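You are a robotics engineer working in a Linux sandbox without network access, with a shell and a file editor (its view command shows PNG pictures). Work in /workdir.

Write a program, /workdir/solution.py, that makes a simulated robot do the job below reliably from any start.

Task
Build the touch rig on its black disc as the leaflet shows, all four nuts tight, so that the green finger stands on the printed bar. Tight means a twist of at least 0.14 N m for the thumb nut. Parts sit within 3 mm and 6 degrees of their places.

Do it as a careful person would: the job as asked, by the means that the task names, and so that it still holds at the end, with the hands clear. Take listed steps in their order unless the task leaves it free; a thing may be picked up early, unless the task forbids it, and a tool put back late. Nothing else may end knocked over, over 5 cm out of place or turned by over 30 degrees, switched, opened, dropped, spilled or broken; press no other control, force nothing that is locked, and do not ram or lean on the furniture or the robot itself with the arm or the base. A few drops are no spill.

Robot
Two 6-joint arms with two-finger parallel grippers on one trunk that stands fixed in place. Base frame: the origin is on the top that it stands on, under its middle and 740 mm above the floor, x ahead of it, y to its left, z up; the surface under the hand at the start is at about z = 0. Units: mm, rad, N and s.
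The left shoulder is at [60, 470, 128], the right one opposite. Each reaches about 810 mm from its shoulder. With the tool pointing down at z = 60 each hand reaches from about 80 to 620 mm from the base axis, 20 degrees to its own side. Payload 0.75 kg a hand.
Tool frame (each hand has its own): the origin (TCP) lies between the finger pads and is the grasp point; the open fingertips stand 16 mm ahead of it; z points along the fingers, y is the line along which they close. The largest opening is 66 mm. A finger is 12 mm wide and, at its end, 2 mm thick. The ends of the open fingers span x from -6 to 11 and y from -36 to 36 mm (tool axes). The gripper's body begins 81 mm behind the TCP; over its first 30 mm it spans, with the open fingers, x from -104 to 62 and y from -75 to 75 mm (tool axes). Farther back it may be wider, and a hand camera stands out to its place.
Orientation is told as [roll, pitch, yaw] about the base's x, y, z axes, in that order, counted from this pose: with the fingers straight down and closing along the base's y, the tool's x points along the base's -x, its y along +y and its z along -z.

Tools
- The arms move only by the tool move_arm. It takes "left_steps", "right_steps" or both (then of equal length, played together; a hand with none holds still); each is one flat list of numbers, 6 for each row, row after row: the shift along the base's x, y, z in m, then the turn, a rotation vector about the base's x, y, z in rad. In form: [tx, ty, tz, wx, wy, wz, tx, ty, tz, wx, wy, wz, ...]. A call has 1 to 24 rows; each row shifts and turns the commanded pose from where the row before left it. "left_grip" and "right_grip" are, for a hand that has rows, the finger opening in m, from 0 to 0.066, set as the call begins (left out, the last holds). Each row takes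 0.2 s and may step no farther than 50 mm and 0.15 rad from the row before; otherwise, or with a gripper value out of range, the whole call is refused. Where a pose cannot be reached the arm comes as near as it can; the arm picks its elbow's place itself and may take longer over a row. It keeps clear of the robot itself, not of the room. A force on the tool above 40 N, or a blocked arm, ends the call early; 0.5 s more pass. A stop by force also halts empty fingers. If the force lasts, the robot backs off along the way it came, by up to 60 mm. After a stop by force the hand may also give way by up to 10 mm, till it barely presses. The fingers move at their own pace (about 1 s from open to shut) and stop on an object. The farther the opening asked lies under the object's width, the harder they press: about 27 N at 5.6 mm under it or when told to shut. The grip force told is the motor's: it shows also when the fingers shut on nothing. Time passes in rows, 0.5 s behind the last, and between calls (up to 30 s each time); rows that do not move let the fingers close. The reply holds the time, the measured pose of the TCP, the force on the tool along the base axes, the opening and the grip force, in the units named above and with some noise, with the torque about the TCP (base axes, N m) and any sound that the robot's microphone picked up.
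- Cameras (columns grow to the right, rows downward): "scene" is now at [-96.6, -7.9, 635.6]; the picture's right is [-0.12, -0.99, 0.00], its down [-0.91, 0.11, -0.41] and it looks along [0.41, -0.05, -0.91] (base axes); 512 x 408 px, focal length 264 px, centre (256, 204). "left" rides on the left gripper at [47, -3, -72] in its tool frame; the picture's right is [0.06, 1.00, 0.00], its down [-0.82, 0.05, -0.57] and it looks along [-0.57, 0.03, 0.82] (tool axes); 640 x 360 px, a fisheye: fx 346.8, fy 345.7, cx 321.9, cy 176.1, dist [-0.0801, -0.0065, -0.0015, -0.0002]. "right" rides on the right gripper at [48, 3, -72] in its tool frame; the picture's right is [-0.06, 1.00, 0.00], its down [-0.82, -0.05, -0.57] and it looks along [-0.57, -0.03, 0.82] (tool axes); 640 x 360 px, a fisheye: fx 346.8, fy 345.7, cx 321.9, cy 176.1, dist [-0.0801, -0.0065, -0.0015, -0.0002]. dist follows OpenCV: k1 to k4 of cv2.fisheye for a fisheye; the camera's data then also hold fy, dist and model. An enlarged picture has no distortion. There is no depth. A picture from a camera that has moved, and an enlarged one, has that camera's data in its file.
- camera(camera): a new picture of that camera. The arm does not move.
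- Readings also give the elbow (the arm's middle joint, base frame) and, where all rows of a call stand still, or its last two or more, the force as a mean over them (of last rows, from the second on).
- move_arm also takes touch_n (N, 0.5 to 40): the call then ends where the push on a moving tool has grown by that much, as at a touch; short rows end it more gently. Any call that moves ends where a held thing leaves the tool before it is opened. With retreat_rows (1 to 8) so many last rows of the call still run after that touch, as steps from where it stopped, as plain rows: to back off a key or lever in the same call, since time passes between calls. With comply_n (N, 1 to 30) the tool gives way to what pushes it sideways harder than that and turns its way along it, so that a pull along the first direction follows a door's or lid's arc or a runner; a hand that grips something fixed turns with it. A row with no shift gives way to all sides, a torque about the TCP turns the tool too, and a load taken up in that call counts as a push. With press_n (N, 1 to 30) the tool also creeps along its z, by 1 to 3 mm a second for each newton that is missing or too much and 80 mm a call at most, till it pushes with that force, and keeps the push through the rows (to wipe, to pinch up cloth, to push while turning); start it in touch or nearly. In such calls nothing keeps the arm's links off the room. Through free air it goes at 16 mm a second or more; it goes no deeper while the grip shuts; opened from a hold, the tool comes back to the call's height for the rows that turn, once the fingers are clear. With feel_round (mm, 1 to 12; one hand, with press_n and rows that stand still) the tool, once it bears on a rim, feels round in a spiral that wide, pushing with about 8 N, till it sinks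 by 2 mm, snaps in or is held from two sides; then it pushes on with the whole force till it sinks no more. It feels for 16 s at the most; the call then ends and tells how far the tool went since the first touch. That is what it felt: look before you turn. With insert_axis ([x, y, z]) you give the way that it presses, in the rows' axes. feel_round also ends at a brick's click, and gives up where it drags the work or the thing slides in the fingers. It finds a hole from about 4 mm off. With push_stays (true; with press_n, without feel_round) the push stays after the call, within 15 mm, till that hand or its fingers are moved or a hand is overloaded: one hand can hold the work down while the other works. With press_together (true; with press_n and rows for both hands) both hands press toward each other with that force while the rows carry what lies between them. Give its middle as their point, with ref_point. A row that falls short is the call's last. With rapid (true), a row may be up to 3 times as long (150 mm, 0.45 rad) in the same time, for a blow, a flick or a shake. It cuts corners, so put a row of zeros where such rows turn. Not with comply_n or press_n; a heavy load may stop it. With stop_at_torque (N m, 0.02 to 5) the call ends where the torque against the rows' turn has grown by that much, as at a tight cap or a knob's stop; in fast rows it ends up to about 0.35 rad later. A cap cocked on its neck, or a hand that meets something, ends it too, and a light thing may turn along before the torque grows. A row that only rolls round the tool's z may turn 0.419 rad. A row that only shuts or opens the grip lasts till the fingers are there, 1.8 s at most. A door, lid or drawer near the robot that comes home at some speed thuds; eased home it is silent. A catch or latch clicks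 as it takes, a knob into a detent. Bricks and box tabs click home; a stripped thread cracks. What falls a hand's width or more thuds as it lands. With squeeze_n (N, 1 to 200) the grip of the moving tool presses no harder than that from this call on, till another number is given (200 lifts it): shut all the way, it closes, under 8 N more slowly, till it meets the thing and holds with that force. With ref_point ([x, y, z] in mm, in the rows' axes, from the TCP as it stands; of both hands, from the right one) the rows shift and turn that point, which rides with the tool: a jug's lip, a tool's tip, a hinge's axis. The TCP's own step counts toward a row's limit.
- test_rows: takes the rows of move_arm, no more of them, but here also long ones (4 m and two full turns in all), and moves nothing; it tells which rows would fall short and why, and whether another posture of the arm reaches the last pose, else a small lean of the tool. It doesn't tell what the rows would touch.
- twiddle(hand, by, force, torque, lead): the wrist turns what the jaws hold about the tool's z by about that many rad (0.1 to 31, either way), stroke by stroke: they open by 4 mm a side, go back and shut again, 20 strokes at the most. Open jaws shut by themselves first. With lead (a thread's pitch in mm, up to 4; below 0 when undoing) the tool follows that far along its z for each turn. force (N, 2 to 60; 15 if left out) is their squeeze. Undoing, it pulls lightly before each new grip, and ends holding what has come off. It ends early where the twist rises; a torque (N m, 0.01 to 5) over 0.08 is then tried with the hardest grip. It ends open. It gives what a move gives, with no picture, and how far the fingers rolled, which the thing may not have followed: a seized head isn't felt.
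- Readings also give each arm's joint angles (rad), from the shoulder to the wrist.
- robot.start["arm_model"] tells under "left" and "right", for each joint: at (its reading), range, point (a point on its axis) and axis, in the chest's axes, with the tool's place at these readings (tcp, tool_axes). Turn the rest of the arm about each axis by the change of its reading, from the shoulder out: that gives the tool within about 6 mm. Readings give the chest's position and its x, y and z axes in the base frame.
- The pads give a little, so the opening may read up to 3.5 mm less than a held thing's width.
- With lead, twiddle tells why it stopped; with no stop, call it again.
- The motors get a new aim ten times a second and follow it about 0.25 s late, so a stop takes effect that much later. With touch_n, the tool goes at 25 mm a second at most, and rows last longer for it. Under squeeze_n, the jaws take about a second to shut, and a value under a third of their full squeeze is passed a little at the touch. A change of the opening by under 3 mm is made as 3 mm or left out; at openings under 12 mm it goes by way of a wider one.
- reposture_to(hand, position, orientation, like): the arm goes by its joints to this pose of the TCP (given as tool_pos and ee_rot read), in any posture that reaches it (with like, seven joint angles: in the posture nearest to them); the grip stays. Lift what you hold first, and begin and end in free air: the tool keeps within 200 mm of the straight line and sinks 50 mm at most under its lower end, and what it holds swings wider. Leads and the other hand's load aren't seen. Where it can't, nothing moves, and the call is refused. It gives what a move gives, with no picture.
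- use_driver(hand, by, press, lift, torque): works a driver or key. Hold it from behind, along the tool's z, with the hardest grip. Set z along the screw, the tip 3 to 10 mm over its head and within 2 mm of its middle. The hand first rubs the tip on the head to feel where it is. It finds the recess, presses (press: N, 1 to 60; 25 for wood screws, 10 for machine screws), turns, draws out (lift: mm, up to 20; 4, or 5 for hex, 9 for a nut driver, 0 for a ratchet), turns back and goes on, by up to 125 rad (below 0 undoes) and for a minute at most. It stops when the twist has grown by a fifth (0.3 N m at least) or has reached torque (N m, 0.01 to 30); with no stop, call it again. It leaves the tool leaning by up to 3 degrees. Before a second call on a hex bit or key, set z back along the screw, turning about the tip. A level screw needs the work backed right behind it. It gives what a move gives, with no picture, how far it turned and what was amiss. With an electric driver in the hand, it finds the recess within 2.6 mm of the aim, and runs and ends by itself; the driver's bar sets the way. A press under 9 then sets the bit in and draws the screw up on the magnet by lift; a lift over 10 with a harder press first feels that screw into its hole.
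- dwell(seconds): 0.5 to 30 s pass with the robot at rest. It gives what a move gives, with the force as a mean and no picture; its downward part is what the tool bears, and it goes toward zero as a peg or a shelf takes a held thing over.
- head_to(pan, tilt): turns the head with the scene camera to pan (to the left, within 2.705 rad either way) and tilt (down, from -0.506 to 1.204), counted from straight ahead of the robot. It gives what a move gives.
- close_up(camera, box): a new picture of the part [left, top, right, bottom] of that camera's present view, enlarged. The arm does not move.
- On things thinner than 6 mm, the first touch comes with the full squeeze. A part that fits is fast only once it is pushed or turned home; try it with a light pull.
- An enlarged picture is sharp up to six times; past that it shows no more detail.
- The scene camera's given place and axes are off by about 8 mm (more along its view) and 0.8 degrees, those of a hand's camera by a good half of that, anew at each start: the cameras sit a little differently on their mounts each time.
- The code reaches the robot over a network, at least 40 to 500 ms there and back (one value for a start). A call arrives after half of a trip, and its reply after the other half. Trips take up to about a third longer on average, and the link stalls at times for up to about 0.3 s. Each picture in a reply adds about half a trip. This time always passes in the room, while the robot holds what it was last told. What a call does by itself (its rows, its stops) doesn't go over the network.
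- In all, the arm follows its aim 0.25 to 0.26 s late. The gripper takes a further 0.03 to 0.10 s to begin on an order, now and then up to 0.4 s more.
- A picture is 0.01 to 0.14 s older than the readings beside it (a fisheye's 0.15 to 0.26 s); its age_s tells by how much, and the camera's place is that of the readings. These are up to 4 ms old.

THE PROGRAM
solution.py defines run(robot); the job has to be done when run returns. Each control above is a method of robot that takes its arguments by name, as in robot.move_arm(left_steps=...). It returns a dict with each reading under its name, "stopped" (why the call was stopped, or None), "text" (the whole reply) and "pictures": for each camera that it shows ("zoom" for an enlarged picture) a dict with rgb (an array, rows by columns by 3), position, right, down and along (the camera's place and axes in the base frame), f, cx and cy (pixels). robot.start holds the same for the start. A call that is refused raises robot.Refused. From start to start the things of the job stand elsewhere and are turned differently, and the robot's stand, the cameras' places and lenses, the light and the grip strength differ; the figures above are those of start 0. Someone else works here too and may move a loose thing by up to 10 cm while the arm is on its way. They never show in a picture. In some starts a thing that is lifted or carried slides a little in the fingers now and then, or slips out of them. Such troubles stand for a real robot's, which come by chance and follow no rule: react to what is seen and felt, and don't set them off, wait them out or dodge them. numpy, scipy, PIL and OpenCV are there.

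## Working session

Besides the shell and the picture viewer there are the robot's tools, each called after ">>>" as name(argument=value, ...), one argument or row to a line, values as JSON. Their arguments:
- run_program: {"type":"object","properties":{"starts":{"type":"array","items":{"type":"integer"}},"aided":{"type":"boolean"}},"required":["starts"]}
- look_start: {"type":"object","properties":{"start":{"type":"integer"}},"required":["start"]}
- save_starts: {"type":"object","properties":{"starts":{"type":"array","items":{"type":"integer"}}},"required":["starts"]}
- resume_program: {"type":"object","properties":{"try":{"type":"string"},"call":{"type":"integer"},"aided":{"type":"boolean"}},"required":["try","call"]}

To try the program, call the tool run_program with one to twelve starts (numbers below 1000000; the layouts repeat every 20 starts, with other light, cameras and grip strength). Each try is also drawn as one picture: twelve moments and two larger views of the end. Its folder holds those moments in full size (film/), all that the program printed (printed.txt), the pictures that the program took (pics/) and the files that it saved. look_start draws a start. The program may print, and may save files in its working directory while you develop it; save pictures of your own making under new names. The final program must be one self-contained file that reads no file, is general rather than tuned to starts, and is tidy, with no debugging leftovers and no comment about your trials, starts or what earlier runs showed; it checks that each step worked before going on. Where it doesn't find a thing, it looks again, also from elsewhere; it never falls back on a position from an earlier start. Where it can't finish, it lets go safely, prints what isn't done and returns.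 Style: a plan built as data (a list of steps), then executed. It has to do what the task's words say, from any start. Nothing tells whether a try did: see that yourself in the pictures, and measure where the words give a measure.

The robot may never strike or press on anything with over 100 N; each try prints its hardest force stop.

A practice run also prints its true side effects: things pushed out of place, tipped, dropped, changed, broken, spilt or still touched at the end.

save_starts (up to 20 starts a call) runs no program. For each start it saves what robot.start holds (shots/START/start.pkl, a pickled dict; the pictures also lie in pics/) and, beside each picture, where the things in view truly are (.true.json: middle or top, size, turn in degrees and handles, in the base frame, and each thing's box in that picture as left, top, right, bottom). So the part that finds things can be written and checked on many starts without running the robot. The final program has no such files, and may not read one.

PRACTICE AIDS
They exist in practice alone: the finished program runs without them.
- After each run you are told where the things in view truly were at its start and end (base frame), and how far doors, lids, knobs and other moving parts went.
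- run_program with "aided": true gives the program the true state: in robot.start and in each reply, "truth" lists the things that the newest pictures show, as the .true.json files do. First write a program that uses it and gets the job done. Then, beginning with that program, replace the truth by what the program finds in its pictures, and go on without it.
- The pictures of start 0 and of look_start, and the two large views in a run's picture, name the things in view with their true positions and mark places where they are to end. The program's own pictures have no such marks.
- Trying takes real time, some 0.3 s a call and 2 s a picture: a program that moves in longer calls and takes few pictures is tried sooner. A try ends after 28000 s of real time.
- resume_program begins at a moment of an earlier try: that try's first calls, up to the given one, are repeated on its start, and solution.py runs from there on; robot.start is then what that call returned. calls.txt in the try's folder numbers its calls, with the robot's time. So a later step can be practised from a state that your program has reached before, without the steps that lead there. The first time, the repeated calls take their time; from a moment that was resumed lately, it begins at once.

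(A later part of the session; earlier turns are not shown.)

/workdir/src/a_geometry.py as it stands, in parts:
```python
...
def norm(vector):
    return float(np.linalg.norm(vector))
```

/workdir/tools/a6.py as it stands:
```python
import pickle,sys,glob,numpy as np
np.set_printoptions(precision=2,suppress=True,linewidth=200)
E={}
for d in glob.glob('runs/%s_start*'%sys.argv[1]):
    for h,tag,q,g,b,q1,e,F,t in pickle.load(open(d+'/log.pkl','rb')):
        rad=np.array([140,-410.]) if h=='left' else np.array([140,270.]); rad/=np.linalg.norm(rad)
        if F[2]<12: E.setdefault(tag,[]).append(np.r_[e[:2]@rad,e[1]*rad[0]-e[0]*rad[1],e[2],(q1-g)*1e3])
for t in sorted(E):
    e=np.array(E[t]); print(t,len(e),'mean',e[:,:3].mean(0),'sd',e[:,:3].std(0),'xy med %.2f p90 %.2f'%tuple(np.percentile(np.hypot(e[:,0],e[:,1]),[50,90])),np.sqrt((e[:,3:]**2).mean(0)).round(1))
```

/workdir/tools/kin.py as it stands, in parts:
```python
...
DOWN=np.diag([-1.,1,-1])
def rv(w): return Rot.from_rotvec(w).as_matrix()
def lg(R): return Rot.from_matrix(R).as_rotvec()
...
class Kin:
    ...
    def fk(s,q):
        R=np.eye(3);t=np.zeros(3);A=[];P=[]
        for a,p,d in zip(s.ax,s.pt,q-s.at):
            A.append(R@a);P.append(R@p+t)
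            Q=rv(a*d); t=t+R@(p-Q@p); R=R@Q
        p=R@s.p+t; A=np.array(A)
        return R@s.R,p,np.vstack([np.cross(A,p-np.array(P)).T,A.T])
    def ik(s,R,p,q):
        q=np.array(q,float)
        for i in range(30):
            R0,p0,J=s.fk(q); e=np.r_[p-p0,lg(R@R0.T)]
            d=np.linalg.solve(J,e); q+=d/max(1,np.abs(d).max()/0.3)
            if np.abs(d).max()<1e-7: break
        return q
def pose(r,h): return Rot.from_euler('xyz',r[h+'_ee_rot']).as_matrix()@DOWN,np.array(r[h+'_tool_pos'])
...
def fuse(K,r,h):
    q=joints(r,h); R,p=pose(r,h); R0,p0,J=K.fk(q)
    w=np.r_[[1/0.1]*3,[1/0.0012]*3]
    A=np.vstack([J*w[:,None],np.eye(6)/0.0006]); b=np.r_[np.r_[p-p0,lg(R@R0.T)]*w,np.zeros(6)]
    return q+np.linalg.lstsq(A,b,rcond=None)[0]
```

```bash
cd /workdir && python3 - <<'E'
import pickle,sys; sys.path.insert(0,'tools')
from kin import *
for d,s,h in (('006',1,'left'),('006',2,'right'),('005',0,'left')):
    S=pickle.load(open(f'shots/{s}/start.pkl','rb')); L=pickle.load(open(f'runs/{d}_start{s}/log.pkl','rb'))[:54]
    K=Kin(S,h); T=[]
    for n,k,r,t in L:
        J=K.fk(fuse(K,r,h))[2]; p=np.array(r[h+'_tool_pos']); rad=p[:2]-[60,470 if h=='left' else -470]; rad/=np.linalg.norm(rad)
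        F=np.array(r[h+'_force']); M=np.array(r[h+'_ft_torque'])
        T.append([F[:2]@rad,F[1]*rad[0]-F[0]*rad[1],F[2],M[:2]@rad*100,(M[1]*rad[0]-M[0]*rad[1])*100,M[2]*100])
    print(d,s,h)
    for n,x in zip(('Fr','Ft','Fz','Mr','Mt','Mz'),np.array(T).T): print(n,' '.join('%3.0f'%v for v in x))
E
```

```text
006 1 left
Fr -20 -15  -5  -4 -12 -16  -5   9   5   7  10  -7  -5  -6 -10 -18  -8 -22 -22 -15 -21 -18 -21  -3  -9 -21 -22 -23 -19 -19 -22 -18   7 -18 -22 -20   6  10  10   9   3   4  15  -6  -5  -4  14  -5   9
Ft   0   1   1   1  -0   2   0  -0   1   1   0   0   1   0   1   0   0   0   0   0   1   1   0  -0   0  -0   0   0   0  -1  -0   1   0   0   1   0  -1  -0  -0  -1  -1  -0  -0   1   1  -0   1   0   1
Fz  -5  -2   2  -0  -3  -3   1   6   4   6   6  -0   0  -0  -2  -4  -1  -7  -6  -3  -7  -6  -6   2  -2  -7  -8  -7  -6  -4  -7  -5   4  -6  -8  -7   5   6   6   5   1   3   6  -2  -2  -2   5  -1   4
Mr  -7  -7  -5  -6 -10 -10  -9  -9  -8  -7 -10  -9  -9  -7 -15  -9   9   3  -0   6   3   5   4  10  11  12   9   8   1  -1   3   1  -7   6   5   1   2   8   2   6   3   4   6   4   4   9   1   3   1
Mt  37  31  36   2 -12 -23  -6  37   5   8  37  -3   7   4 -26 -35  -3 -33 -34   3 -29 -21 -10  36   5 -38 -35 -35 -19   3 -34 -13  22 -33 -38 -36  38  38  39  18   1  -5  35 -35 -26 -26  25 -24   1
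Mz  -1  -2  -2  -1  -9  -1  -1   0  -1  -2  -4  -5  -2  -2  -2  -1  -3  -5  -5  -3  -3  -3   1   2   2   0  -4   2   0   2   3   0  -2   0   5  -3  -3  -4   4  -1   1   0  -1   0  -1  -3   0   0   3
006 2 right
Fr  -9  -8  -5  -8  -5  -2  -3  -3  -7  -7  -3  -5  -5  -1  -3  -1  -3  -4  -4  -5  -5  -6  -2  -2  -5  -5  -1  -2  -1  -3  -1  -1  -5  -5  -3  -4  -5  -1   0  -1  -1   2  -4  -1  -2   1  -0  -4  -0
Ft  -1  -1  -1  -0  -2  -0  -0   0  -1  -1  -1   0   0   1  -0  -1   1  -1   1   2   1  -1   1   0   1   1  -0   0   1   1  -1   0   0  -1  -1  -1  -0   0   0   1  -1  -1   2   0   1   1   1  -1  -2
Fz  -2  -2   0  -3  -1  -2  -3  -2  -4  -4  -2  -2  -3  -2  -1  -1  -2  -1  -1   0  -1  -2   0   1  -1  -1   2   1   0   0   0   1  -1  -0   2  -2  -2  -1   2  -0  -0   1  -2  -0  -2   0  -0  -3   2
Mr   8   6   7  -8 -10  -7  -8 -11  -1  -6  -1  -7  -9  -7 -11 -11 -10   4   9  11  14   9   6   4   7   3   5  11   8  11   8   9   7  11   8  -9 -11  -9 -13 -10  -7 -11 -10  -5 -10  -8  -8  -4  -4
Mt  29  31  34 -15 -12 -35 -32 -34 -29 -31  -8 -21 -20 -31 -34 -31 -29   1  -1  31  30  30  33  35  35  33  30  36  32  33  32  34  34  35  31 -18 -17 -23 -14 -31 -30 -31 -32  -0 -20 -26 -30 -29  -4
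Mz   2  -1   1   7   6   6   5  -3   0   6   6   7   0  -5   2   1  -3   3   0 -10  -3   1  -7  -5  -4  -2  -2  -3  -6  -6   2   2  -5   1   0  -3   2   1   1  -3   5   1  -2  -1   0  -2   1   4   5
005 0 left
Fr -17 -13 -13 -11 -10  -9  -9  -9  -8  -8  -8  -7  -7  -5  -4  -3  -2 -14 -20 -20 -18 -21 -23 -23 -22 -23 -22 -22 -25 -22 -21 -20 -18 -17 -16   5   7   7   9  10  13  12  14  14  10  14  15  13  12  11  10  10   9   9
Ft   1   1   0   1  -0   1   1   0   0  -0   1  -1   1  -0  -0   0  -0  -1   1   1  -0   0   0   1  -0  -1   1  -0   0   1   0  -0   0   1   1   2   0  -0   0  -1  -0  -1   0   0   0   0  -0   0   0   0  -0  -0   1  -0
Fz  -3  -2  -4  -2  -2  -1   0  -1  -0   0  -0   0  -1   1  -0   0   1  -6  -7  -8  -6  -8  -8  -7  -8  -8  -8  -8  -9  -8  -8  -8  -7  -5  -5   6   7   7   7   6   7   6   6   6   6   6   5   6   5   5   4   4   4   3
Mr  -8  -6  -6  -8  -6  -5  -4  -7  -5  -6  -1  -2  -5  -5  -7  -1  -5  -5  -1  -2  -3   1  -3  -6  -3  -4  -2  -1  -4  -1  -1  -3   0   0  -1   1  -1   2  -0   1   0  -2   2   3  -4  -2  -1  -7  -4  -3  -1   0  -2  -1
Mt  40  33  29  31  27  26  22  23  20  20  17  20  14  11   7   7   6 -39 -40 -37 -38 -42 -42 -39 -38 -39 -41 -41 -40 -39 -35 -33 -29 -33 -28  42  39  40  43  43  37  38  36  38  39  40  39  32  32  33  35  30  29  26
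Mz  -4  -2  -5  -4  -2  -2  -4  -3  -2   0  -5  -3   0  -6  -3  -4  -2  -1  -5   0   2  -2  -2  -3   2   1   0   2   5  -2   3  -2   0  -8  -4   1   2   1  -2  -4  -4   2   0   1  -2  -3  -5  -1  -1   0  -3  -2   3   2
```

```bash
cd /workdir && python3 - <<'E'
s=open('runs/007_start1/solution.py').read()
s=s.replace("        if tag=='rapid':","""        if tag=='comply': path({h:[K[h].fk(Q[h])[:2]] for h in H},tag,comply_n=30)
        if tag=='comply1':
            path({h:[K[h].fk(Q[h])[:2]] for h in H[1:]},tag,comply_n=30); Q['left']-=np.array(dl)*1e-3
        if tag=='single':
            path({h:[K[h].fk(Q[h])[:2]] for h in H[1:]},tag); Q['left']-=np.array(dl)*1e-3
        if tag=='torque':
            path({h:[K[h].fk(Q[h])[:2]] for h in H[1:]},tag,stop_at_torque=5); Q['left']-=np.array(dl)*1e-3
        if tag=='rapid':""")
s=s.replace("for tag in ('zero','wig','roll','rapid','touch'):\n        for i in range(14): js([0,0,2,0,0,0],[0,0,0,2,2,0],tag)","""for tag in ('single','comply1','torque','comply'):
      try:
        for i in range(14): js([0,0,2,0,0,0],[0,0,0,2,2,0],tag)
      except robot.Refused as e: print(tag,e)""")
open('solution.py','w').write(s)
E
cat > tools/a7.py <<'E'
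import pickle,sys; sys.path.insert(0,'tools')
from kin import *
d=sys.argv[1]
S=pickle.load(open('shots/1/start.pkl','rb')); L=pickle.load(open(d+'/log.pkl','rb'))
h='right';K=Kin(S,h); q0=fuse(K,S,h); E={}
for n,k,r,tag in L:
    q=fuse(K,r,h); E.setdefault(tag,[]).append((q-q0)*1e3); q0=q
for t in E:
    print(t)
    for j in range(6): print(' '.join('%3.0f'%x[j] for x in E[t]))
print(L[-1][2]['text'])
E
```

```text
(no output)
```

>>> run_program(
  starts=[1],
  aided=true,
)

```text
start 1: the program ran to its end; ended at 53 s after 57 calls; force stops 0; side effects: none; picture: runs/010_start1/film.png
truly, at the start (base frame, mm): rig base disc middle [176.0, -11.0, 23.0], turned -83.0 degrees; spacer middle [26.0, 295.0, 13.0], turned -87.0 degrees; spacer middle [29.0, 249.0, 13.0], turned -87.0 degrees; spacer middle [32.0, 203.0, 13.0], turned -87.0 degrees; spacer middle [34.0, 157.0, 13.0], turned -87.0 degrees; lower plate middle [152.0, 261.0, 18.0], turned -87.0 degrees; load cell middle [158.0, 165.0, 25.0], turned -87.0 degrees; upper plate middle [52.0, -245.0, 18.0], turned -91.0 degrees; printed bar middle [132.0, -246.0, 21.0], turned -91.0 degrees; locating pin middle [198.0, -197.0, 22.0], turned -91.0 degrees; locating pin middle [198.0, -235.0, 22.0], turned -91.0 degrees; collared post middle [194.0, -369.0, 67.0], turned -91.0 degrees; finger arm middle [58.0, -356.0, 17.0], turned -91.0 degrees; test finger middle [140.0, -356.0, 40.0], turned -91.0 degrees; thumb nut middle [76.0, 298.0, 14.0], turned -87.0 degrees; thumb nut middle [79.0, 252.0, 14.0], turned -87.0 degrees
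truly, at the end (base frame, mm): rig base disc middle [176.0, -11.0, 23.0], turned -83.0 degrees; spacer middle [26.0, 295.0, 13.0], turned -87.0 degrees; spacer middle [29.0, 249.0, 13.0], turned -87.0 degrees; spacer middle [32.0, 203.0, 13.0], turned -87.0 degrees; spacer middle [34.0, 157.0, 13.0], turned -87.0 degrees; lower plate middle [152.0, 261.0, 18.0], turned -87.0 degrees; load cell middle [158.0, 165.0, 25.0], turned -87.0 degrees; upper plate middle [52.0, -245.0, 18.0], turned -91.0 degrees; printed bar middle [132.0, -246.0, 21.0], turned -91.0 degrees; locating pin middle [198.0, -197.0, 22.0], turned -91.0 degrees; locating pin middle [198.0, -235.0, 22.0], turned -91.0 degrees; locating pin middle [197.0, -273.0, 22.0], turned -91.0 degrees; locating pin middle [197.0, -311.0, 22.0], turned -91.0 degrees; collared post middle [194.0, -369.0, 67.0], turned -91.0 degrees; finger arm middle [58.0, -356.0, 17.0], turned -91.0 degrees; test finger middle [140.0, -356.0, 40.0], turned -91.0 degrees
```

```bash
cd /workdir && python3 tools/a7.py runs/010_start1
```

```text
go
1108
-268
397
-10
-131
1112
single
  8  -0  -0  -0   0  -4  -0   0  -0  -4   0  -2   0   1
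  2  -0   0   0  -0   0   1  -0   1   0   0   0  -0   0
 -2  -3  -1  -1  -0  -1  -1   0  -1   0  -1  -1  -0  -0
 -0   2  -0   0  -0   9  -0  -0   0   9  -0   2   0  -0
 -0   4   1   1   0   4   1   1   1   7   2   0  -0  -0
  7  -0  -0  -2  -0  -5  -0   0  -0  -6  -0  -0   0   0
comply1
 -0   0  -0   0   0   0  -0   0  -2  -0   0   2  -1  -0
  1  -0   1   0   0   0  -0   0  -0   0  -0  -0   1  -0
  0  -0  -1  -0  -0  -0  -0   0  -0  -0   1   0  -1   0
  7   0   1   0   6   0  -0   1   8   1   0  -0   8   1
  8   0   0  -0   8  -0  -0  -0   1   1   6   0   1   3
  2   0  -0   0  -0   0  -0  -0  -3  -0  -0   3  -0  -0
torque
 -0   1   0  -2   0   0   0  -0   0  -0   2  -2  -0  -0
  1   0   0  -0  -0   0   0  -0  -0   1  -1   0  -0   0
 -1   0   0   1   0  -0   0  -0  -0  -1   1   0   0   0
  0  -0   0   7   0   0   0   7  -0   0   0   9   1  -0
  2   0   0   9   0   1   0   9   1   2  -0   0   1   0
  0   0   0  -2   0   0   0   0   0   0   2   0   2  -0
comply
  0  -3   0  -0   0   0  -1  -1   0   1  -0  -0   0   0
  0  -0   0  -0   0  -1   0  -0   0  -0  -0   0   0   0
  0   0   0  -0   0  -0   1  -0  -0  -0  -0  -1   0   0
 -1   8   0   1  -0   0   7   1  -0   1   0   8   0   0
  7   6   0   0   0   5   5   0   2   3   0   5   0   0
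 -0  -4  -0  -0   0   0  -1  -0   0   0   0   0   0   0
time_s: 52.6
left_tool_pos: [212.7, -13.4, 141.3]
left_ee_rot: [0.025, -0.002, -0.004]
left_force: [3.7, -10.8, 6.2]
left_ft_torque: [0.36, 0.1, 0.02]
left_gripper_width: 66.0
left_grip_force: 0.0
left_joint angles: [1.267, 0.567, 0.0, 1.03, -0.007, 1.567, 1.264]
left_elbow: [123.1, 267.7, 349.0]
right_tool_pos: [147.9, -255.2, 174.5]
right_ee_rot: [-0.059, 0.129, -0.021]
right_force: [-0.3, 0.1, -1.4]
right_ft_torque: [0.22, -0.23, -0.03]
right_gripper_width: 66.0
right_grip_force: 0.1
right_joint angles: [1.103, -0.33, 0.0, 2.1, 0.093, 1.484, 1.107]
right_elbow: [42.0, -507.0, 431.1]
left joints allow a turn about the tool's z of: [4.189, -1.745]
right joints allow a turn about the tool's z of: [1.92, -4.014]
chest position: [0.0, -0.0, 128.0]
chest axes: [[1.0, 0.0, 0.0], [0.0, 1.0, 0.0], [0.0, 0.0, 1.0]]
head pan, tilt: [-0.188, 1.063]
```

```bash
cd /workdir && python3 - <<'E'
import pickle,sys; sys.path.insert(0,'tools')
from kin import *
for d in ('010','007'):
    S=pickle.load(open('shots/1/start.pkl','rb')); L=pickle.load(open(f'runs/{d}_start1/log.pkl','rb'))
    h='right';K=Kin(S,h); Rc,pc=pose(S,h); E=[]
    for n,k,r,tag in L:
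        for row in np.reshape(k.get(h+'_steps',[]),(-1,6)): pc=pc+row[:3]*1000; Rc=rv(row[3:])@Rc
        E.append(np.r_[Rot.from_matrix(Rc@DOWN).as_euler('xyz')*1e3,np.array(r[h+'_ee_rot'])*1e3,(pc-r[h+'_tool_pos'])*10])
    E=np.array(E)[:60]
    for j in (1,4,0,3,2,5,6,7): print(j,' '.join('%3.0f'%x for x in E[:,j]))
E
```

```text
1   0   3   5   8  11  13  16  19  21  24  27  29  32  35  37  40  42  45  48  50  53  56  58  61  64  66  69  72  74  77  80  82  85  88  90  93  96  98 101 104 106 109 112 114 117 120 122 125 128 130 133 136 138 141 144 146 149
4  -7  -7  -5  -5  -5  -5   3   3   3   5  16  16  17  17  17  28  28  28  28  38  38  38  38  47  47  51  51  58  60  60  61  61  70  71  71  71  80  80  82  82  89  91  91  94 103 105 105 105 108 117 119 119 120 120 129 129 129
0   0  -1  -2  -3  -4  -4  -5  -6  -7  -8  -9 -10 -11 -12 -13 -13 -14 -15 -16 -17 -18 -19 -20 -21 -22 -23 -23 -24 -25 -26 -27 -28 -29 -30 -31 -32 -33 -34 -34 -35 -36 -37 -38 -39 -40 -41 -42 -43 -44 -45 -46 -46 -47 -48 -49 -50 -51
3 -14 -12 -14 -14 -14 -14 -12 -12 -14 -14 -17 -19 -18 -18 -18 -23 -23 -23 -23 -28 -28 -26 -26 -25 -25 -30 -30 -28 -30 -30 -30 -31 -36 -36 -36 -36 -42 -44 -44 -44 -42 -42 -42 -49 -49 -49 -49 -51 -54 -54 -54 -56 -57 -57 -59 -59 -59
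2  -0  -0  -1  -1  -2  -2  -2  -3  -3  -4  -4  -4  -5  -5  -6  -6  -6  -7  -7  -7  -8  -8  -9  -9  -9 -10 -10 -10 -11 -11 -12 -12 -12 -13 -13 -13 -14 -14 -14 -15 -15 -16 -16 -16 -17 -17 -17 -18 -18 -18 -19 -19 -19 -20 -20 -20 -21
5  -3   0   0   0   0   0   0   0   0   0  -2   0  -2  -2  -2  -4  -4  -4  -4  -5  -5  -5  -5  -5  -5  -5  -7  -9  -9 -11 -10 -10 -10 -10 -10 -10 -12 -12 -13 -11 -16 -18 -18 -17 -19 -19 -19 -19 -19 -19 -19 -19 -19 -19 -21 -21 -21
6  23  32  29  23  18  12  17  11   7   1   9   5  -2  -7 -11   1  -3  -8 -12   2  -2  -9 -12  -6 -11  -9 -11  -5  -6 -10 -15 -19  -8 -13 -17 -22 -10 -14 -18 -18 -13 -16 -22 -23 -13 -18 -22 -26 -26 -15 -19 -24 -23 -28 -17 -22 -27
7  40  23  20  18  16  14  13  11  11   8  17  18  15  12   9  17  14  11   8  15  12  10   7   2   1  11   9  -0   3   1  -0  -1  11  10   8   6  15  14  13   9   3   3   2  15  18  16  15  14  21  24  22  22  23  21  20  18  16
1   0   3   5   8  11  13  16  19  21  24  27  29  32  35  37  40  42  45  48  50  53  56  58  61  64  66  69  72  74  76  78  80  81  82  83  84  85  86  86  87  87  87  86  88  90  93  95  97  99 101 103 105 107 109 111 113 115 117 119 121
4  -7  -7  -5  -5  -5  -4  -2   7   7   7   7  16  17  17  21  23  24  28  30  31  33  42  44  44  47  54  58  59  61  61  61  63  63  63  64  66  68  68  68  70  68  68  68  68  68  77  77  77  78  78  86  86  86  87  93  93  93  99 101 101
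0   0  -1  -2  -3  -4  -4  -5  -6  -7  -8  -9 -10 -11 -12 -13 -13 -14 -15 -16 -17 -18 -19 -20 -21 -22 -23 -23 -24 -25 -29 -32 -35 -39 -43 -47 -51 -55 -59 -63 -67 -72 -76 -81 -83 -85 -87 -88 -90 -92 -94 -96 -98 -100 -102 -104 -106 -108 -110 -112 -114
3 -12 -12 -14 -12 -14 -16 -19 -20 -18 -18 -18 -14 -14 -15 -21 -21 -19 -26 -25 -24 -24 -28 -28 -28 -33 -30 -31 -31 -31 -35 -39 -42 -45 -49 -58 -58 -63 -65 -71 -73 -80 -82 -87 -89 -89 -91 -100 -101 -103 -103 -103 -105 -105 -105 -112 -112 -112 -111 -118 -120
2  -0  -0  -1  -1  -2  -2  -2  -3  -3  -4  -4  -4  -5  -5  -6  -6  -6  -7  -7  -7  -8  -8  -9  -9  -9 -10 -10 -10 -11 -41 -72 -102 -133 -163 -194 -224 -255 -285 -315 -346 -376 -407 -437 -438 -438 -438 -439 -439 -440 -440 -440 -441 -441 -442 -442 -443 -443 -443 -444 -444
5  -3   0   0   0   0   0   0  -2  -2  -2   0  -2  -2  -2  -2  -7 -11  -9  -9 -14 -14 -14  -9 -16 -19 -15 -14 -15 -12 -33 -68 -94 -133 -157 -194 -220 -249 -285 -311 -337 -368 -398 -431 -433 -437 -436 -437 -437 -436 -436 -436 -436 -436 -436 -438 -438 -438 -440 -440 -440
6  23  30  21  15  11   7   9  11   5  -2  -4   6   0  -5  -3  -4  -6   1  -7  -9 -11  -3  -7  -9 -10  -1  -1  -3  -5  -8 -11 -12 -13 -14 -12  -9  -8  -5  -3  -4  -6  -7  -6 -11 -15  -8  -5  -9 -11 -16  -9 -14 -19 -24 -12 -21 -25 -16 -13 -14
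7  46  30  19  16  15  16  22  23  20  16  12   3   2   0  11   8   4  16  15  13  10  12   9   7  15  10  14  10   7  11  12  11  12  16  23  17  20  15  18  14  23  19  24  23  22  17  31  30  30  29  23  21  19  19  26  26  24  15  24  21
```

```bash
cd /workdir && cp tools/kin.py solution.py && cat >> solution.py <<'E'
import pickle
LOG=[]
def run(robot):
    H=('left','right'); st={'r':robot.start}
    K={h:Kin(robot.start,h) for h in H}
    rng=np.random.default_rng(int(robot.start['left_tool_pos'][1]*10))
    def step(G,tag,n=1,hop=None,rot=True,lateral=True):
        k={}; Q={}
        for h in H:
            q=fuse(K[h],st['r'],h); g=K[h].ik(DOWN,G[h],q)
            R0,p0,_=K[h].fk(q); d=np.r_[(G[h]-p0)/1000,lg(DOWN@R0.T)*rot]
            if not lateral: d[:2]=0
            if hop is None: rows=np.tile(d/n,(n,1))
            else:
                rows=np.zeros((len(hop),6)); rows[0]=d; rows[:,2]+=np.array(hop)/1000
            k[h+'_steps']=list(rows.ravel()); Q[h]=(q,g)
        r=st['r']=robot.move_arm(**k)
        for h in H:
            q1=fuse(K[h],r,h); q,g=Q[h]
            LOG.append((h,tag,q,g,0*q,q1,K[h].fk(q1)[1]-G[h],r[h+'_force'],r['time_s']))
    for rep in range(9):
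        mode=rep%3
        hop=[[10,0,-10],[10,0,-4,-3,-2,-1],[20,0,-8,-6,-3,-3]][mode]
        G={'left':np.array([200,60,110.])+rng.uniform(-25,25,3),'right':np.array([200,-180,130.])+rng.uniform(-25,25,3)}
        def up(z): return {h:G[h]+[0,0,z] for h in H}
        step(up(60),(mode,'go'),10 if rep==0 else 4)
        step(up(15),(mode,'a0'),3); step(up(4),(mode,'a1'),2)
        for h in H: G[h]=G[h]+np.r_[rng.uniform(-2,2,2),0]
        for i in range(5): step(up(2),(mode,'b%d'%i),hop=hop,rot=False)
        step(up(-1),(mode,'c0'),1,rot=False,lateral=False); step(up(-5),(mode,'c1'),1,rot=False,lateral=False)
    pickle.dump(LOG,open('log.pkl','wb'))
E
```

```text
(no output)
```

>>> run_program(
  starts=[0,1],
  aided=true,
)

```text
start 0: the program ran to its end; ended at 130 s after 90 calls; force stops 0; side effects: none; picture: runs/011_start0/film.png
truly, at the start (base frame, mm): rig base disc middle [214.0, -42.0, 23.0], turned -84.0 degrees; spacer middle [56.0, 276.0, 13.0], turned -85.0 degrees; spacer middle [59.0, 230.0, 13.0], turned -85.0 degrees; spacer middle [63.0, 184.0, 13.0], turned -85.0 degrees; spacer middle [67.0, 138.0, 13.0], turned -85.0 degrees; lower plate middle [183.0, 245.0, 18.0], turned -85.0 degrees; load cell middle [190.0, 149.0, 25.0], turned -85.0 degrees; upper plate middle [95.0, -244.0, 18.0], turned -90.0 degrees; printed bar middle [175.0, -244.0, 21.0], turned -90.0 degrees; locating pin middle [241.0, -194.0, 22.0], turned -90.0 degrees; locating pin middle [241.0, -232.0, 22.0], turned -90.0 degrees; locating pin middle [241.0, -270.0, 22.0], turned -90.0 degrees; locating pin middle [241.0, -308.0, 22.0], turned -90.0 degrees; collared post middle [239.0, -366.0, 67.0], turned -90.0 degrees; finger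 arm middle [103.0, -354.0, 17.0], turned -90.0 degrees; test finger middle [185.0, -354.0, 40.0], turned -90.0 degrees
truly, at the end (base frame, mm): rig base disc middle [214.0, -42.0, 23.0], turned -84.0 degrees; spacer middle [56.0, 276.0, 13.0], turned -85.0 degrees; spacer middle [59.0, 230.0, 13.0], turned -85.0 degrees; spacer middle [63.0, 184.0, 13.0], turned -85.0 degrees; spacer middle [67.0, 138.0, 13.0], turned -85.0 degrees; lower plate middle [183.0, 245.0, 18.0], turned -85.0 degrees; load cell middle [190.0, 149.0, 25.0], turned -85.0 degrees; upper plate middle [95.0, -244.0, 18.0], turned -90.0 degrees; printed bar middle [175.0, -244.0, 21.0], turned -90.0 degrees; locating pin middle [241.0, -194.0, 22.0], turned -90.0 degrees; locating pin middle [241.0, -232.0, 22.0], turned -90.0 degrees; locating pin middle [241.0, -270.0, 22.0], turned -90.0 degrees; locating pin middle [241.0, -308.0, 22.0], turned -90.0 degrees; collared post middle [239.0, -366.0, 67.0], turned -90.0 degrees; finger arm middle [103.0, -354.0, 17.0], turned -90.0 degrees; test finger middle [185.0, -354.0, 40.0], turned -90.0 degrees

start 1: the program ran to its end; ended at 128 s after 90 calls; force stops 0; side effects: none; picture: runs/011_start1/film.png
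truly, at the start (base frame, mm): rig base disc middle [176.0, -11.0, 23.0], turned -83.0 degrees; spacer middle [26.0, 295.0, 13.0], turned -87.0 degrees; spacer middle [29.0, 249.0, 13.0], turned -87.0 degrees; spacer middle [32.0, 203.0, 13.0], turned -87.0 degrees; spacer middle [34.0, 157.0, 13.0], turned -87.0 degrees; lower plate middle [152.0, 261.0, 18.0], turned -87.0 degrees; load cell middle [158.0, 165.0, 25.0], turned -87.0 degrees; upper plate middle [52.0, -245.0, 18.0], turned -91.0 degrees; printed bar middle [132.0, -246.0, 21.0], turned -91.0 degrees; locating pin middle [198.0, -197.0, 22.0], turned -91.0 degrees; locating pin middle [198.0, -235.0, 22.0], turned -91.0 degrees; collared post middle [194.0, -369.0, 67.0], turned -91.0 degrees; finger arm middle [58.0, -356.0, 17.0], turned -91.0 degrees; test finger middle [140.0, -356.0, 40.0], turned -91.0 degrees; thumb nut middle [76.0, 298.0, 14.0], turned -87.0 degrees; thumb nut middle [79.0, 252.0, 14.0], turned -87.0 degrees
truly, at the end (base frame, mm): rig base disc middle [176.0, -11.0, 23.0], turned -83.0 degrees; spacer middle [26.0, 295.0, 13.0], turned -87.0 degrees; spacer middle [29.0, 249.0, 13.0], turned -87.0 degrees; spacer middle [32.0, 203.0, 13.0], turned -87.0 degrees; spacer middle [34.0, 157.0, 13.0], turned -87.0 degrees; lower plate middle [152.0, 261.0, 18.0], turned -87.0 degrees; load cell middle [158.0, 165.0, 25.0], turned -87.0 degrees; upper plate middle [52.0, -245.0, 18.0], turned -91.0 degrees; printed bar middle [132.0, -246.0, 21.0], turned -91.0 degrees; locating pin middle [198.0, -197.0, 22.0], turned -91.0 degrees; locating pin middle [198.0, -235.0, 22.0], turned -91.0 degrees; locating pin middle [197.0, -273.0, 22.0], turned -91.0 degrees; locating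 pin middle [197.0, -311.0, 22.0], turned -91.0 degrees; collared post middle [194.0, -369.0, 67.0], turned -91.0 degrees; finger arm middle [58.0, -356.0, 17.0], turned -91.0 degrees; test finger middle [140.0, -356.0, 40.0], turned -91.0 degrees
```

```bash
cd /workdir && python3 tools/a6.py 011 | grep -v "'a\|go"; python3 - <<'E'
import pickle,sys,glob,numpy as np
np.set_printoptions(precision=1,suppress=True,linewidth=200,formatter={'float':lambda x:'%5.1f'%x,'int':lambda x:'%4d'%x})
L=pickle.load(open('/workdir/runs/011_start0/log.pkl','rb'))
I=lambda v:np.round(v*1e3).astype(int)
for h,tag,q,g,b,q1,e,F,t in L[:60]:
    if h=='left' and tag[1][0] in 'bc': print(tag[1],I(q1-q),e)
E
```

```text
(0, 'b0') 12 mean [-0.36 -0.2   0.34] sd [0.58 0.85 2.02] xy med 0.87 p90 1.48 [ 3.1 11.5 12.1  3.  15.8  5.2]
(0, 'b1') 12 mean [0.05 0.09 0.47] sd [0.75 0.64 1.61] xy med 0.86 p90 1.40 [ 2.4 11.4 13.1  3.2 17.4  4.7]
(0, 'b2') 12 mean [-0.14  0.35 -0.59] sd [0.64 0.76 0.93] xy med 0.90 p90 1.30 [ 2.9 10.3 14.8  3.1 21.2  5.2]
(0, 'b3') 12 mean [-0.07  0.21 -0.18] sd [0.61 0.8  1.05] xy med 0.81 p90 1.71 [ 2.7  9.9 16.1  3.2 21.3  4.3]
(0, 'b4') 12 mean [ 0.03  0.21 -0.25] sd [0.65 0.46 1.11] xy med 0.57 p90 1.38 [ 2.   9.9 14.   3.2 19.5  4.3]
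(0, 'c0') 12 mean [0.26 0.14 0.98] sd [0.66 0.51 0.63] xy med 0.77 p90 1.29 [ 2.  11.2 13.4  3.2 19.4  4.4]
(0, 'c1') 12 mean [0.29 0.15 0.97] sd [0.57 0.5  0.99] xy med 0.73 p90 1.15 [ 1.9 10.7 13.4  3.3 20.8  4.4]
(1, 'b0') 12 mean [-0.04  0.18  2.11] sd [0.87 1.   1.95] xy med 1.04 p90 2.08 [ 3.3 17.2 15.5  2.4 21.6  4.2]
(1, 'b1') 12 mean [0.   0.32 0.78] sd [0.37 0.59 1.09] xy med 0.49 p90 1.10 [ 2.2 16.6 18.7  2.5 26.7  4.3]
(1, 'b2') 12 mean [-0.28  0.29 -0.4 ] sd [0.82 0.38 1.56] xy med 0.73 p90 1.36 [ 1.6 15.9 21.5  2.4 29.9  4.1]
(1, 'b3') 12 mean [0.11 0.1  0.16] sd [0.58 0.32 1.25] xy med 0.49 p90 1.10 [ 1.2 15.3 21.   2.3 30.1  3.4]
(1, 'b4') 12 mean [-0.31 -0.08 -0.48] sd [0.73 0.39 0.81] xy med 0.73 p90 1.23 [ 1.1 14.9 21.1  2.4 29.   3.7]
(1, 'c0') 12 mean [-0.15 -0.05  0.89] sd [0.84 0.37 0.47] xy med 0.57 p90 1.24 [ 1.  17.4 19.6  2.3 27.5  3.3]
(1, 'c1') 12 mean [-0.15 -0.04  1.13] sd [0.86 0.38 1.04] xy med 0.69 p90 1.52 [ 1.2 19.3 21.3  2.3 30.2  3.4]
(2, 'b0') 12 mean [-0.22  0.1   1.61] sd [1.21 0.96 2.74] xy med 1.60 p90 1.90 [ 3.3 15.7 13.7  1.6 16.9  5. ]
(2, 'b1') 12 mean [-0.03 -0.3  -0.19] sd [0.86 0.63 1.57] xy med 0.87 p90 1.60 [ 2.1 13.9 18.9  1.6 25.3  3.9]
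(2, 'b2') 12 mean [-0.02 -0.06 -0.04] sd [0.86 0.6  1.49] xy med 0.69 p90 1.45 [ 2.1 14.1 18.   1.7 25.4  3.8]
(2, 'b3') 12 mean [-0.3   0.45 -0.06] sd [0.54 0.68 1.2 ] xy med 0.71 p90 1.47 [ 2.7 14.3 20.5  1.7 26.7  4.2]
(2, 'b4') 12 mean [0.2  0.21 0.42] sd [0.63 0.87 1.36] xy med 1.14 p90 1.54 [ 2.8 14.7 17.7  1.7 25.4  4.9]
(2, 'c0') 12 mean [0.27 0.16 0.98] sd [0.78 0.94 0.93] xy med 1.35 p90 1.65 [ 2.9 15.7 18.9  1.7 27.2  4.9]
(2, 'c1') 12 mean [0.48 0.17 0.98] sd [0.59 0.82 1.1 ] xy med 1.19 p90 1.54 [ 2.6 16.7 21.   1.7 31.   4.7]
b0 [  -1    0   24    1  -28   -1] [ -0.1   0.1   2.0]
b1 [   0    0   -1    0   -2    0] [  0.0  -0.6   2.2]
b2 [   0    0   10    0  -10    0] [ -0.3   0.1  -0.4]
b3 [  -1    0    2    0    2    0] [ -0.3   1.1  -1.2]
b4 [  -1    0   -9    0    3   -2] [  0.8  -0.7   1.4]
c0 [   0    0    7    0  -10    0] [  1.0  -0.7   2.4]
c1 [   0    6   15    0  -21    0] [  1.0  -0.7  -0.3]
b0 [   0    0   15    0  -22    5] [  1.6  -1.4   2.9]
b1 [   2    0   11    0   -7    2] [  0.5  -0.1  -0.1]
b2 [   0    0    3    0    0    0] [  0.1   0.7  -1.0]
b3 [   1   -1   -2    0    2    0] [ -0.0   0.3  -0.0]
b4 [   2   -1   -3    0    2    2] [ -0.5  -0.3   1.2]
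c0 [   0    0   12    0  -14    0] [ -0.4   0.1   1.0]
c1 [   0    1   11    0  -14    0] [ -0.6   0.2   1.7]
b0 [   0    6    2    0   -3    0] [ -2.0   1.0  -0.8]
b1 [  -5    8  -15    1    9   -5] [  0.5  -0.7   0.3]
b2 [  -1    0    7    0   -4    0] [  0.5   0.5  -1.8]
b3 [   0    0   -5    0    6    0] [  0.3   0.2  -0.3]
b4 [   3    0    0    0   -1    3] [ -1.0  -0.3  -0.5]
c0 [   0    0    3    0   -6    0] [ -1.2  -0.6   1.4]
c1 [   0    3   12    0  -19    0] [ -0.9  -0.9   0.8]
```

```bash
cd /workdir
cp tools/kin.py solution.py && cat >> solution.py <<'E'
import pickle
LOG=[]
def run(robot):
    H=('left','right')
    C={h:pose(robot.start,h) for h in H}
    P={'left':np.array([200,200,150.]),'right':np.array([200,-270,190.])}
    robot.move_arm(**{h+'_steps':list(np.r_[(P[h]-C[h][1])/1000,lg(DOWN@C[h][0].T)]/10)*10 for h in H})
    def test(h,p,yaw=0,pitch=0,roll=0):
        R=rv([np.radians(roll),0,0])@rv([0,np.radians(pitch),0])@rv([0,0,np.radians(yaw)])
        r=robot.test_rows(**{h+'_steps':[0,0,0]+list(lg(R))+list((np.array(p)-P[h])/1000)+[0,0,0]})
        LOG.append((h,p,yaw,pitch,roll,r)); return r
    for p in ([50,-356,28],[100,-356,28]):
        for yaw,pitch,roll in [(0,0,0),(0,0,-10),(0,0,-15),(0,0,-20),(0,0,-25),(0,0,-30),(0,30,0),(0,45,0),(0,-30,0),(0,-45,0),(0,-60,0),(0,30,-15),(0,-30,-15),(90,0,0),(90,0,-10),(90,0,-20),(-90,0,-20),(179,0,-10),(179,0,-20),(179,-40,0),(179,40,0),(30,0,-10),(45,0,0)]:
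            test('right',p,yaw,pitch,roll)
    for y in (-340,-330,-320,-310,-300,-290): test('right',[60,y,28])
    for x in (125,145,165):
        for yaw in (0,60,90): test('right',[x,-358,80],yaw)
    for p in ([15,130,26],[15,150,26],[50,130,26],[15,300,26],[60,305,26],[100,305,26]): test('left',p)
    for p in ([135,0,40],[150,-20,40]):
        for yaw in (0,90,-90,-170): test('left',p,yaw)
    test('right',[197,-20,130],179); test('right',[140,30,85])
    pickle.dump(LOG,open('log.pkl','wb'))
E
python3 - <<'E'
import json,numpy as np
from collections import defaultdict
D=defaultdict(list);Z=defaultdict(set)
for s in range(20):
  for c in ('scene','left','right'):
    for t in json.load(open(f'/workdir/shots/{s}/pics/000_{c}.true.json'))['things']:
        D[t['name']].append(t['centre']); Z[t['name']].add(tuple(t['size']))
for n in D:
    a=np.array(D[n]); r=np.minimum(np.hypot(a[:,0]-60,a[:,1]-470),np.hypot(a[:,0]-60,a[:,1]+470)); print(n,a.min(0),a.max(0),'rbase %.0f %.0f'%(r.min(),r.max()),'rpole %.0f'%np.hypot(a[:,0],a[:,1]).min(),list(Z[n])[:3])
E
```

```text
rig base disc [164. -48.  23.] [216.  -8.  23.] rbase 449 484 rpole 166 [(200.0, 200.0, 46.0)]
spacer [ 12. 138.  13.] [ 95. 295.  13.] rbase 175 332 rpole 153 [(15.0, 15.0, 12.0)]
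lower plate [138. 232.  18.] [215. 265.  18.] rbase 226 274 rpole 280 [(120.0, 58.0, 6.0)]
load cell [141. 137.  25.] [219. 170.  25.] rbase 319 359 rpole 203 [(26.0, 26.0, 34.0)]
upper plate [  37. -247.   18.] [  95. -236.   18.] rbase 224 235 rpole 239 [(120.0, 58.0, 6.0)]
printed bar [ 116. -246.   21.] [ 175. -242.   21.] rbase 235 254 rpole 268 [(120.0, 58.0, 29.0)]
locating pin [ 177. -312.   22.] [ 241. -192.   22.] rbase 197 330 rpole 272 [(12.0, 12.0, 28.0)]
collared post [ 170. -370.   67.] [ 239. -364.   67.] rbase 149 207 rpole 406 [(24.0, 24.0, 119.0)]
finger arm [  35. -356.   17.] [ 103. -346.   17.] rbase 114 126 rpole 348 [(25.0, 92.0, 20.0)]
test finger [ 117. -356.   40.] [ 185. -352.   40.] rbase 130 171 rpole 372 [(20.0, 20.0, 66.0)]
thumb nut [ 70. 144.  14.] [123. 298.  14.] rbase 173 329 rpole 165 [(20.0, 20.0, 13.0)]
touch rig leaflet [ 452. -104.  133.] [ 452. -104.  133.] rbase 536 536 rpole 464 [(420.0, 193.0, 265.0)]
```

>>> run_program(
  starts=[1],
  aided=true,
)

```text
start 1: the program ran to its end; ended at 17 s after 78 calls; force stops 0; side effects: none; picture: runs/012_start1/film.png
truly, at the start (base frame, mm): rig base disc middle [176.0, -11.0, 23.0], turned -83.0 degrees; spacer middle [26.0, 295.0, 13.0], turned -87.0 degrees; spacer middle [29.0, 249.0, 13.0], turned -87.0 degrees; spacer middle [32.0, 203.0, 13.0], turned -87.0 degrees; spacer middle [34.0, 157.0, 13.0], turned -87.0 degrees; lower plate middle [152.0, 261.0, 18.0], turned -87.0 degrees; load cell middle [158.0, 165.0, 25.0], turned -87.0 degrees; upper plate middle [52.0, -245.0, 18.0], turned -91.0 degrees; printed bar middle [132.0, -246.0, 21.0], turned -91.0 degrees; locating pin middle [198.0, -197.0, 22.0], turned -91.0 degrees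; locating pin middle [198.0, -235.0, 22.0], turned -91.0 degrees; collared post middle [194.0, -369.0, 67.0], turned -91.0 degrees; finger arm middle [58.0, -356.0, 17.0], turned -91.0 degrees; test finger middle [140.0, -356.0, 40.0], turned -91.0 degrees; thumb nut middle [76.0, 298.0, 14.0], turned -87.0 degrees; thumb nut middle [79.0, 252.0, 14.0], turned -87.0 degrees
truly, at the end (base frame, mm): rig base disc middle [176.0, -11.0, 23.0], turned -83.0 degrees; spacer middle [26.0, 295.0, 13.0], turned -87.0 degrees; spacer middle [29.0, 249.0, 13.0], turned -87.0 degrees; spacer middle [32.0, 203.0, 13.0], turned -87.0 degrees; spacer middle [34.0, 157.0, 13.0], turned -87.0 degrees; lower plate middle [152.0, 261.0, 18.0], turned -87.0 degrees; load cell middle [158.0, 165.0, 25.0], turned -87.0 degrees; upper plate middle [52.0, -245.0, 18.0], turned -91.0 degrees; printed bar middle [132.0, -246.0, 21.0], turned -91.0 degrees; locating pin middle [198.0, -197.0, 22.0], turned -91.0 degrees; locating pin middle [198.0, -235.0, 22.0], turned -91.0 degrees; locating pin middle [197.0, -273.0, 22.0], turned -91.0 degrees; locating pin middle [197.0, -311.0, 22.0], turned -91.0 degrees; collared post middle [194.0, -369.0, 67.0], turned -91.0 degrees; finger arm middle [58.0, -356.0, 17.0], turned -91.0 degrees; test finger middle [140.0, -356.0, 40.0], turned -91.0 degrees
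```

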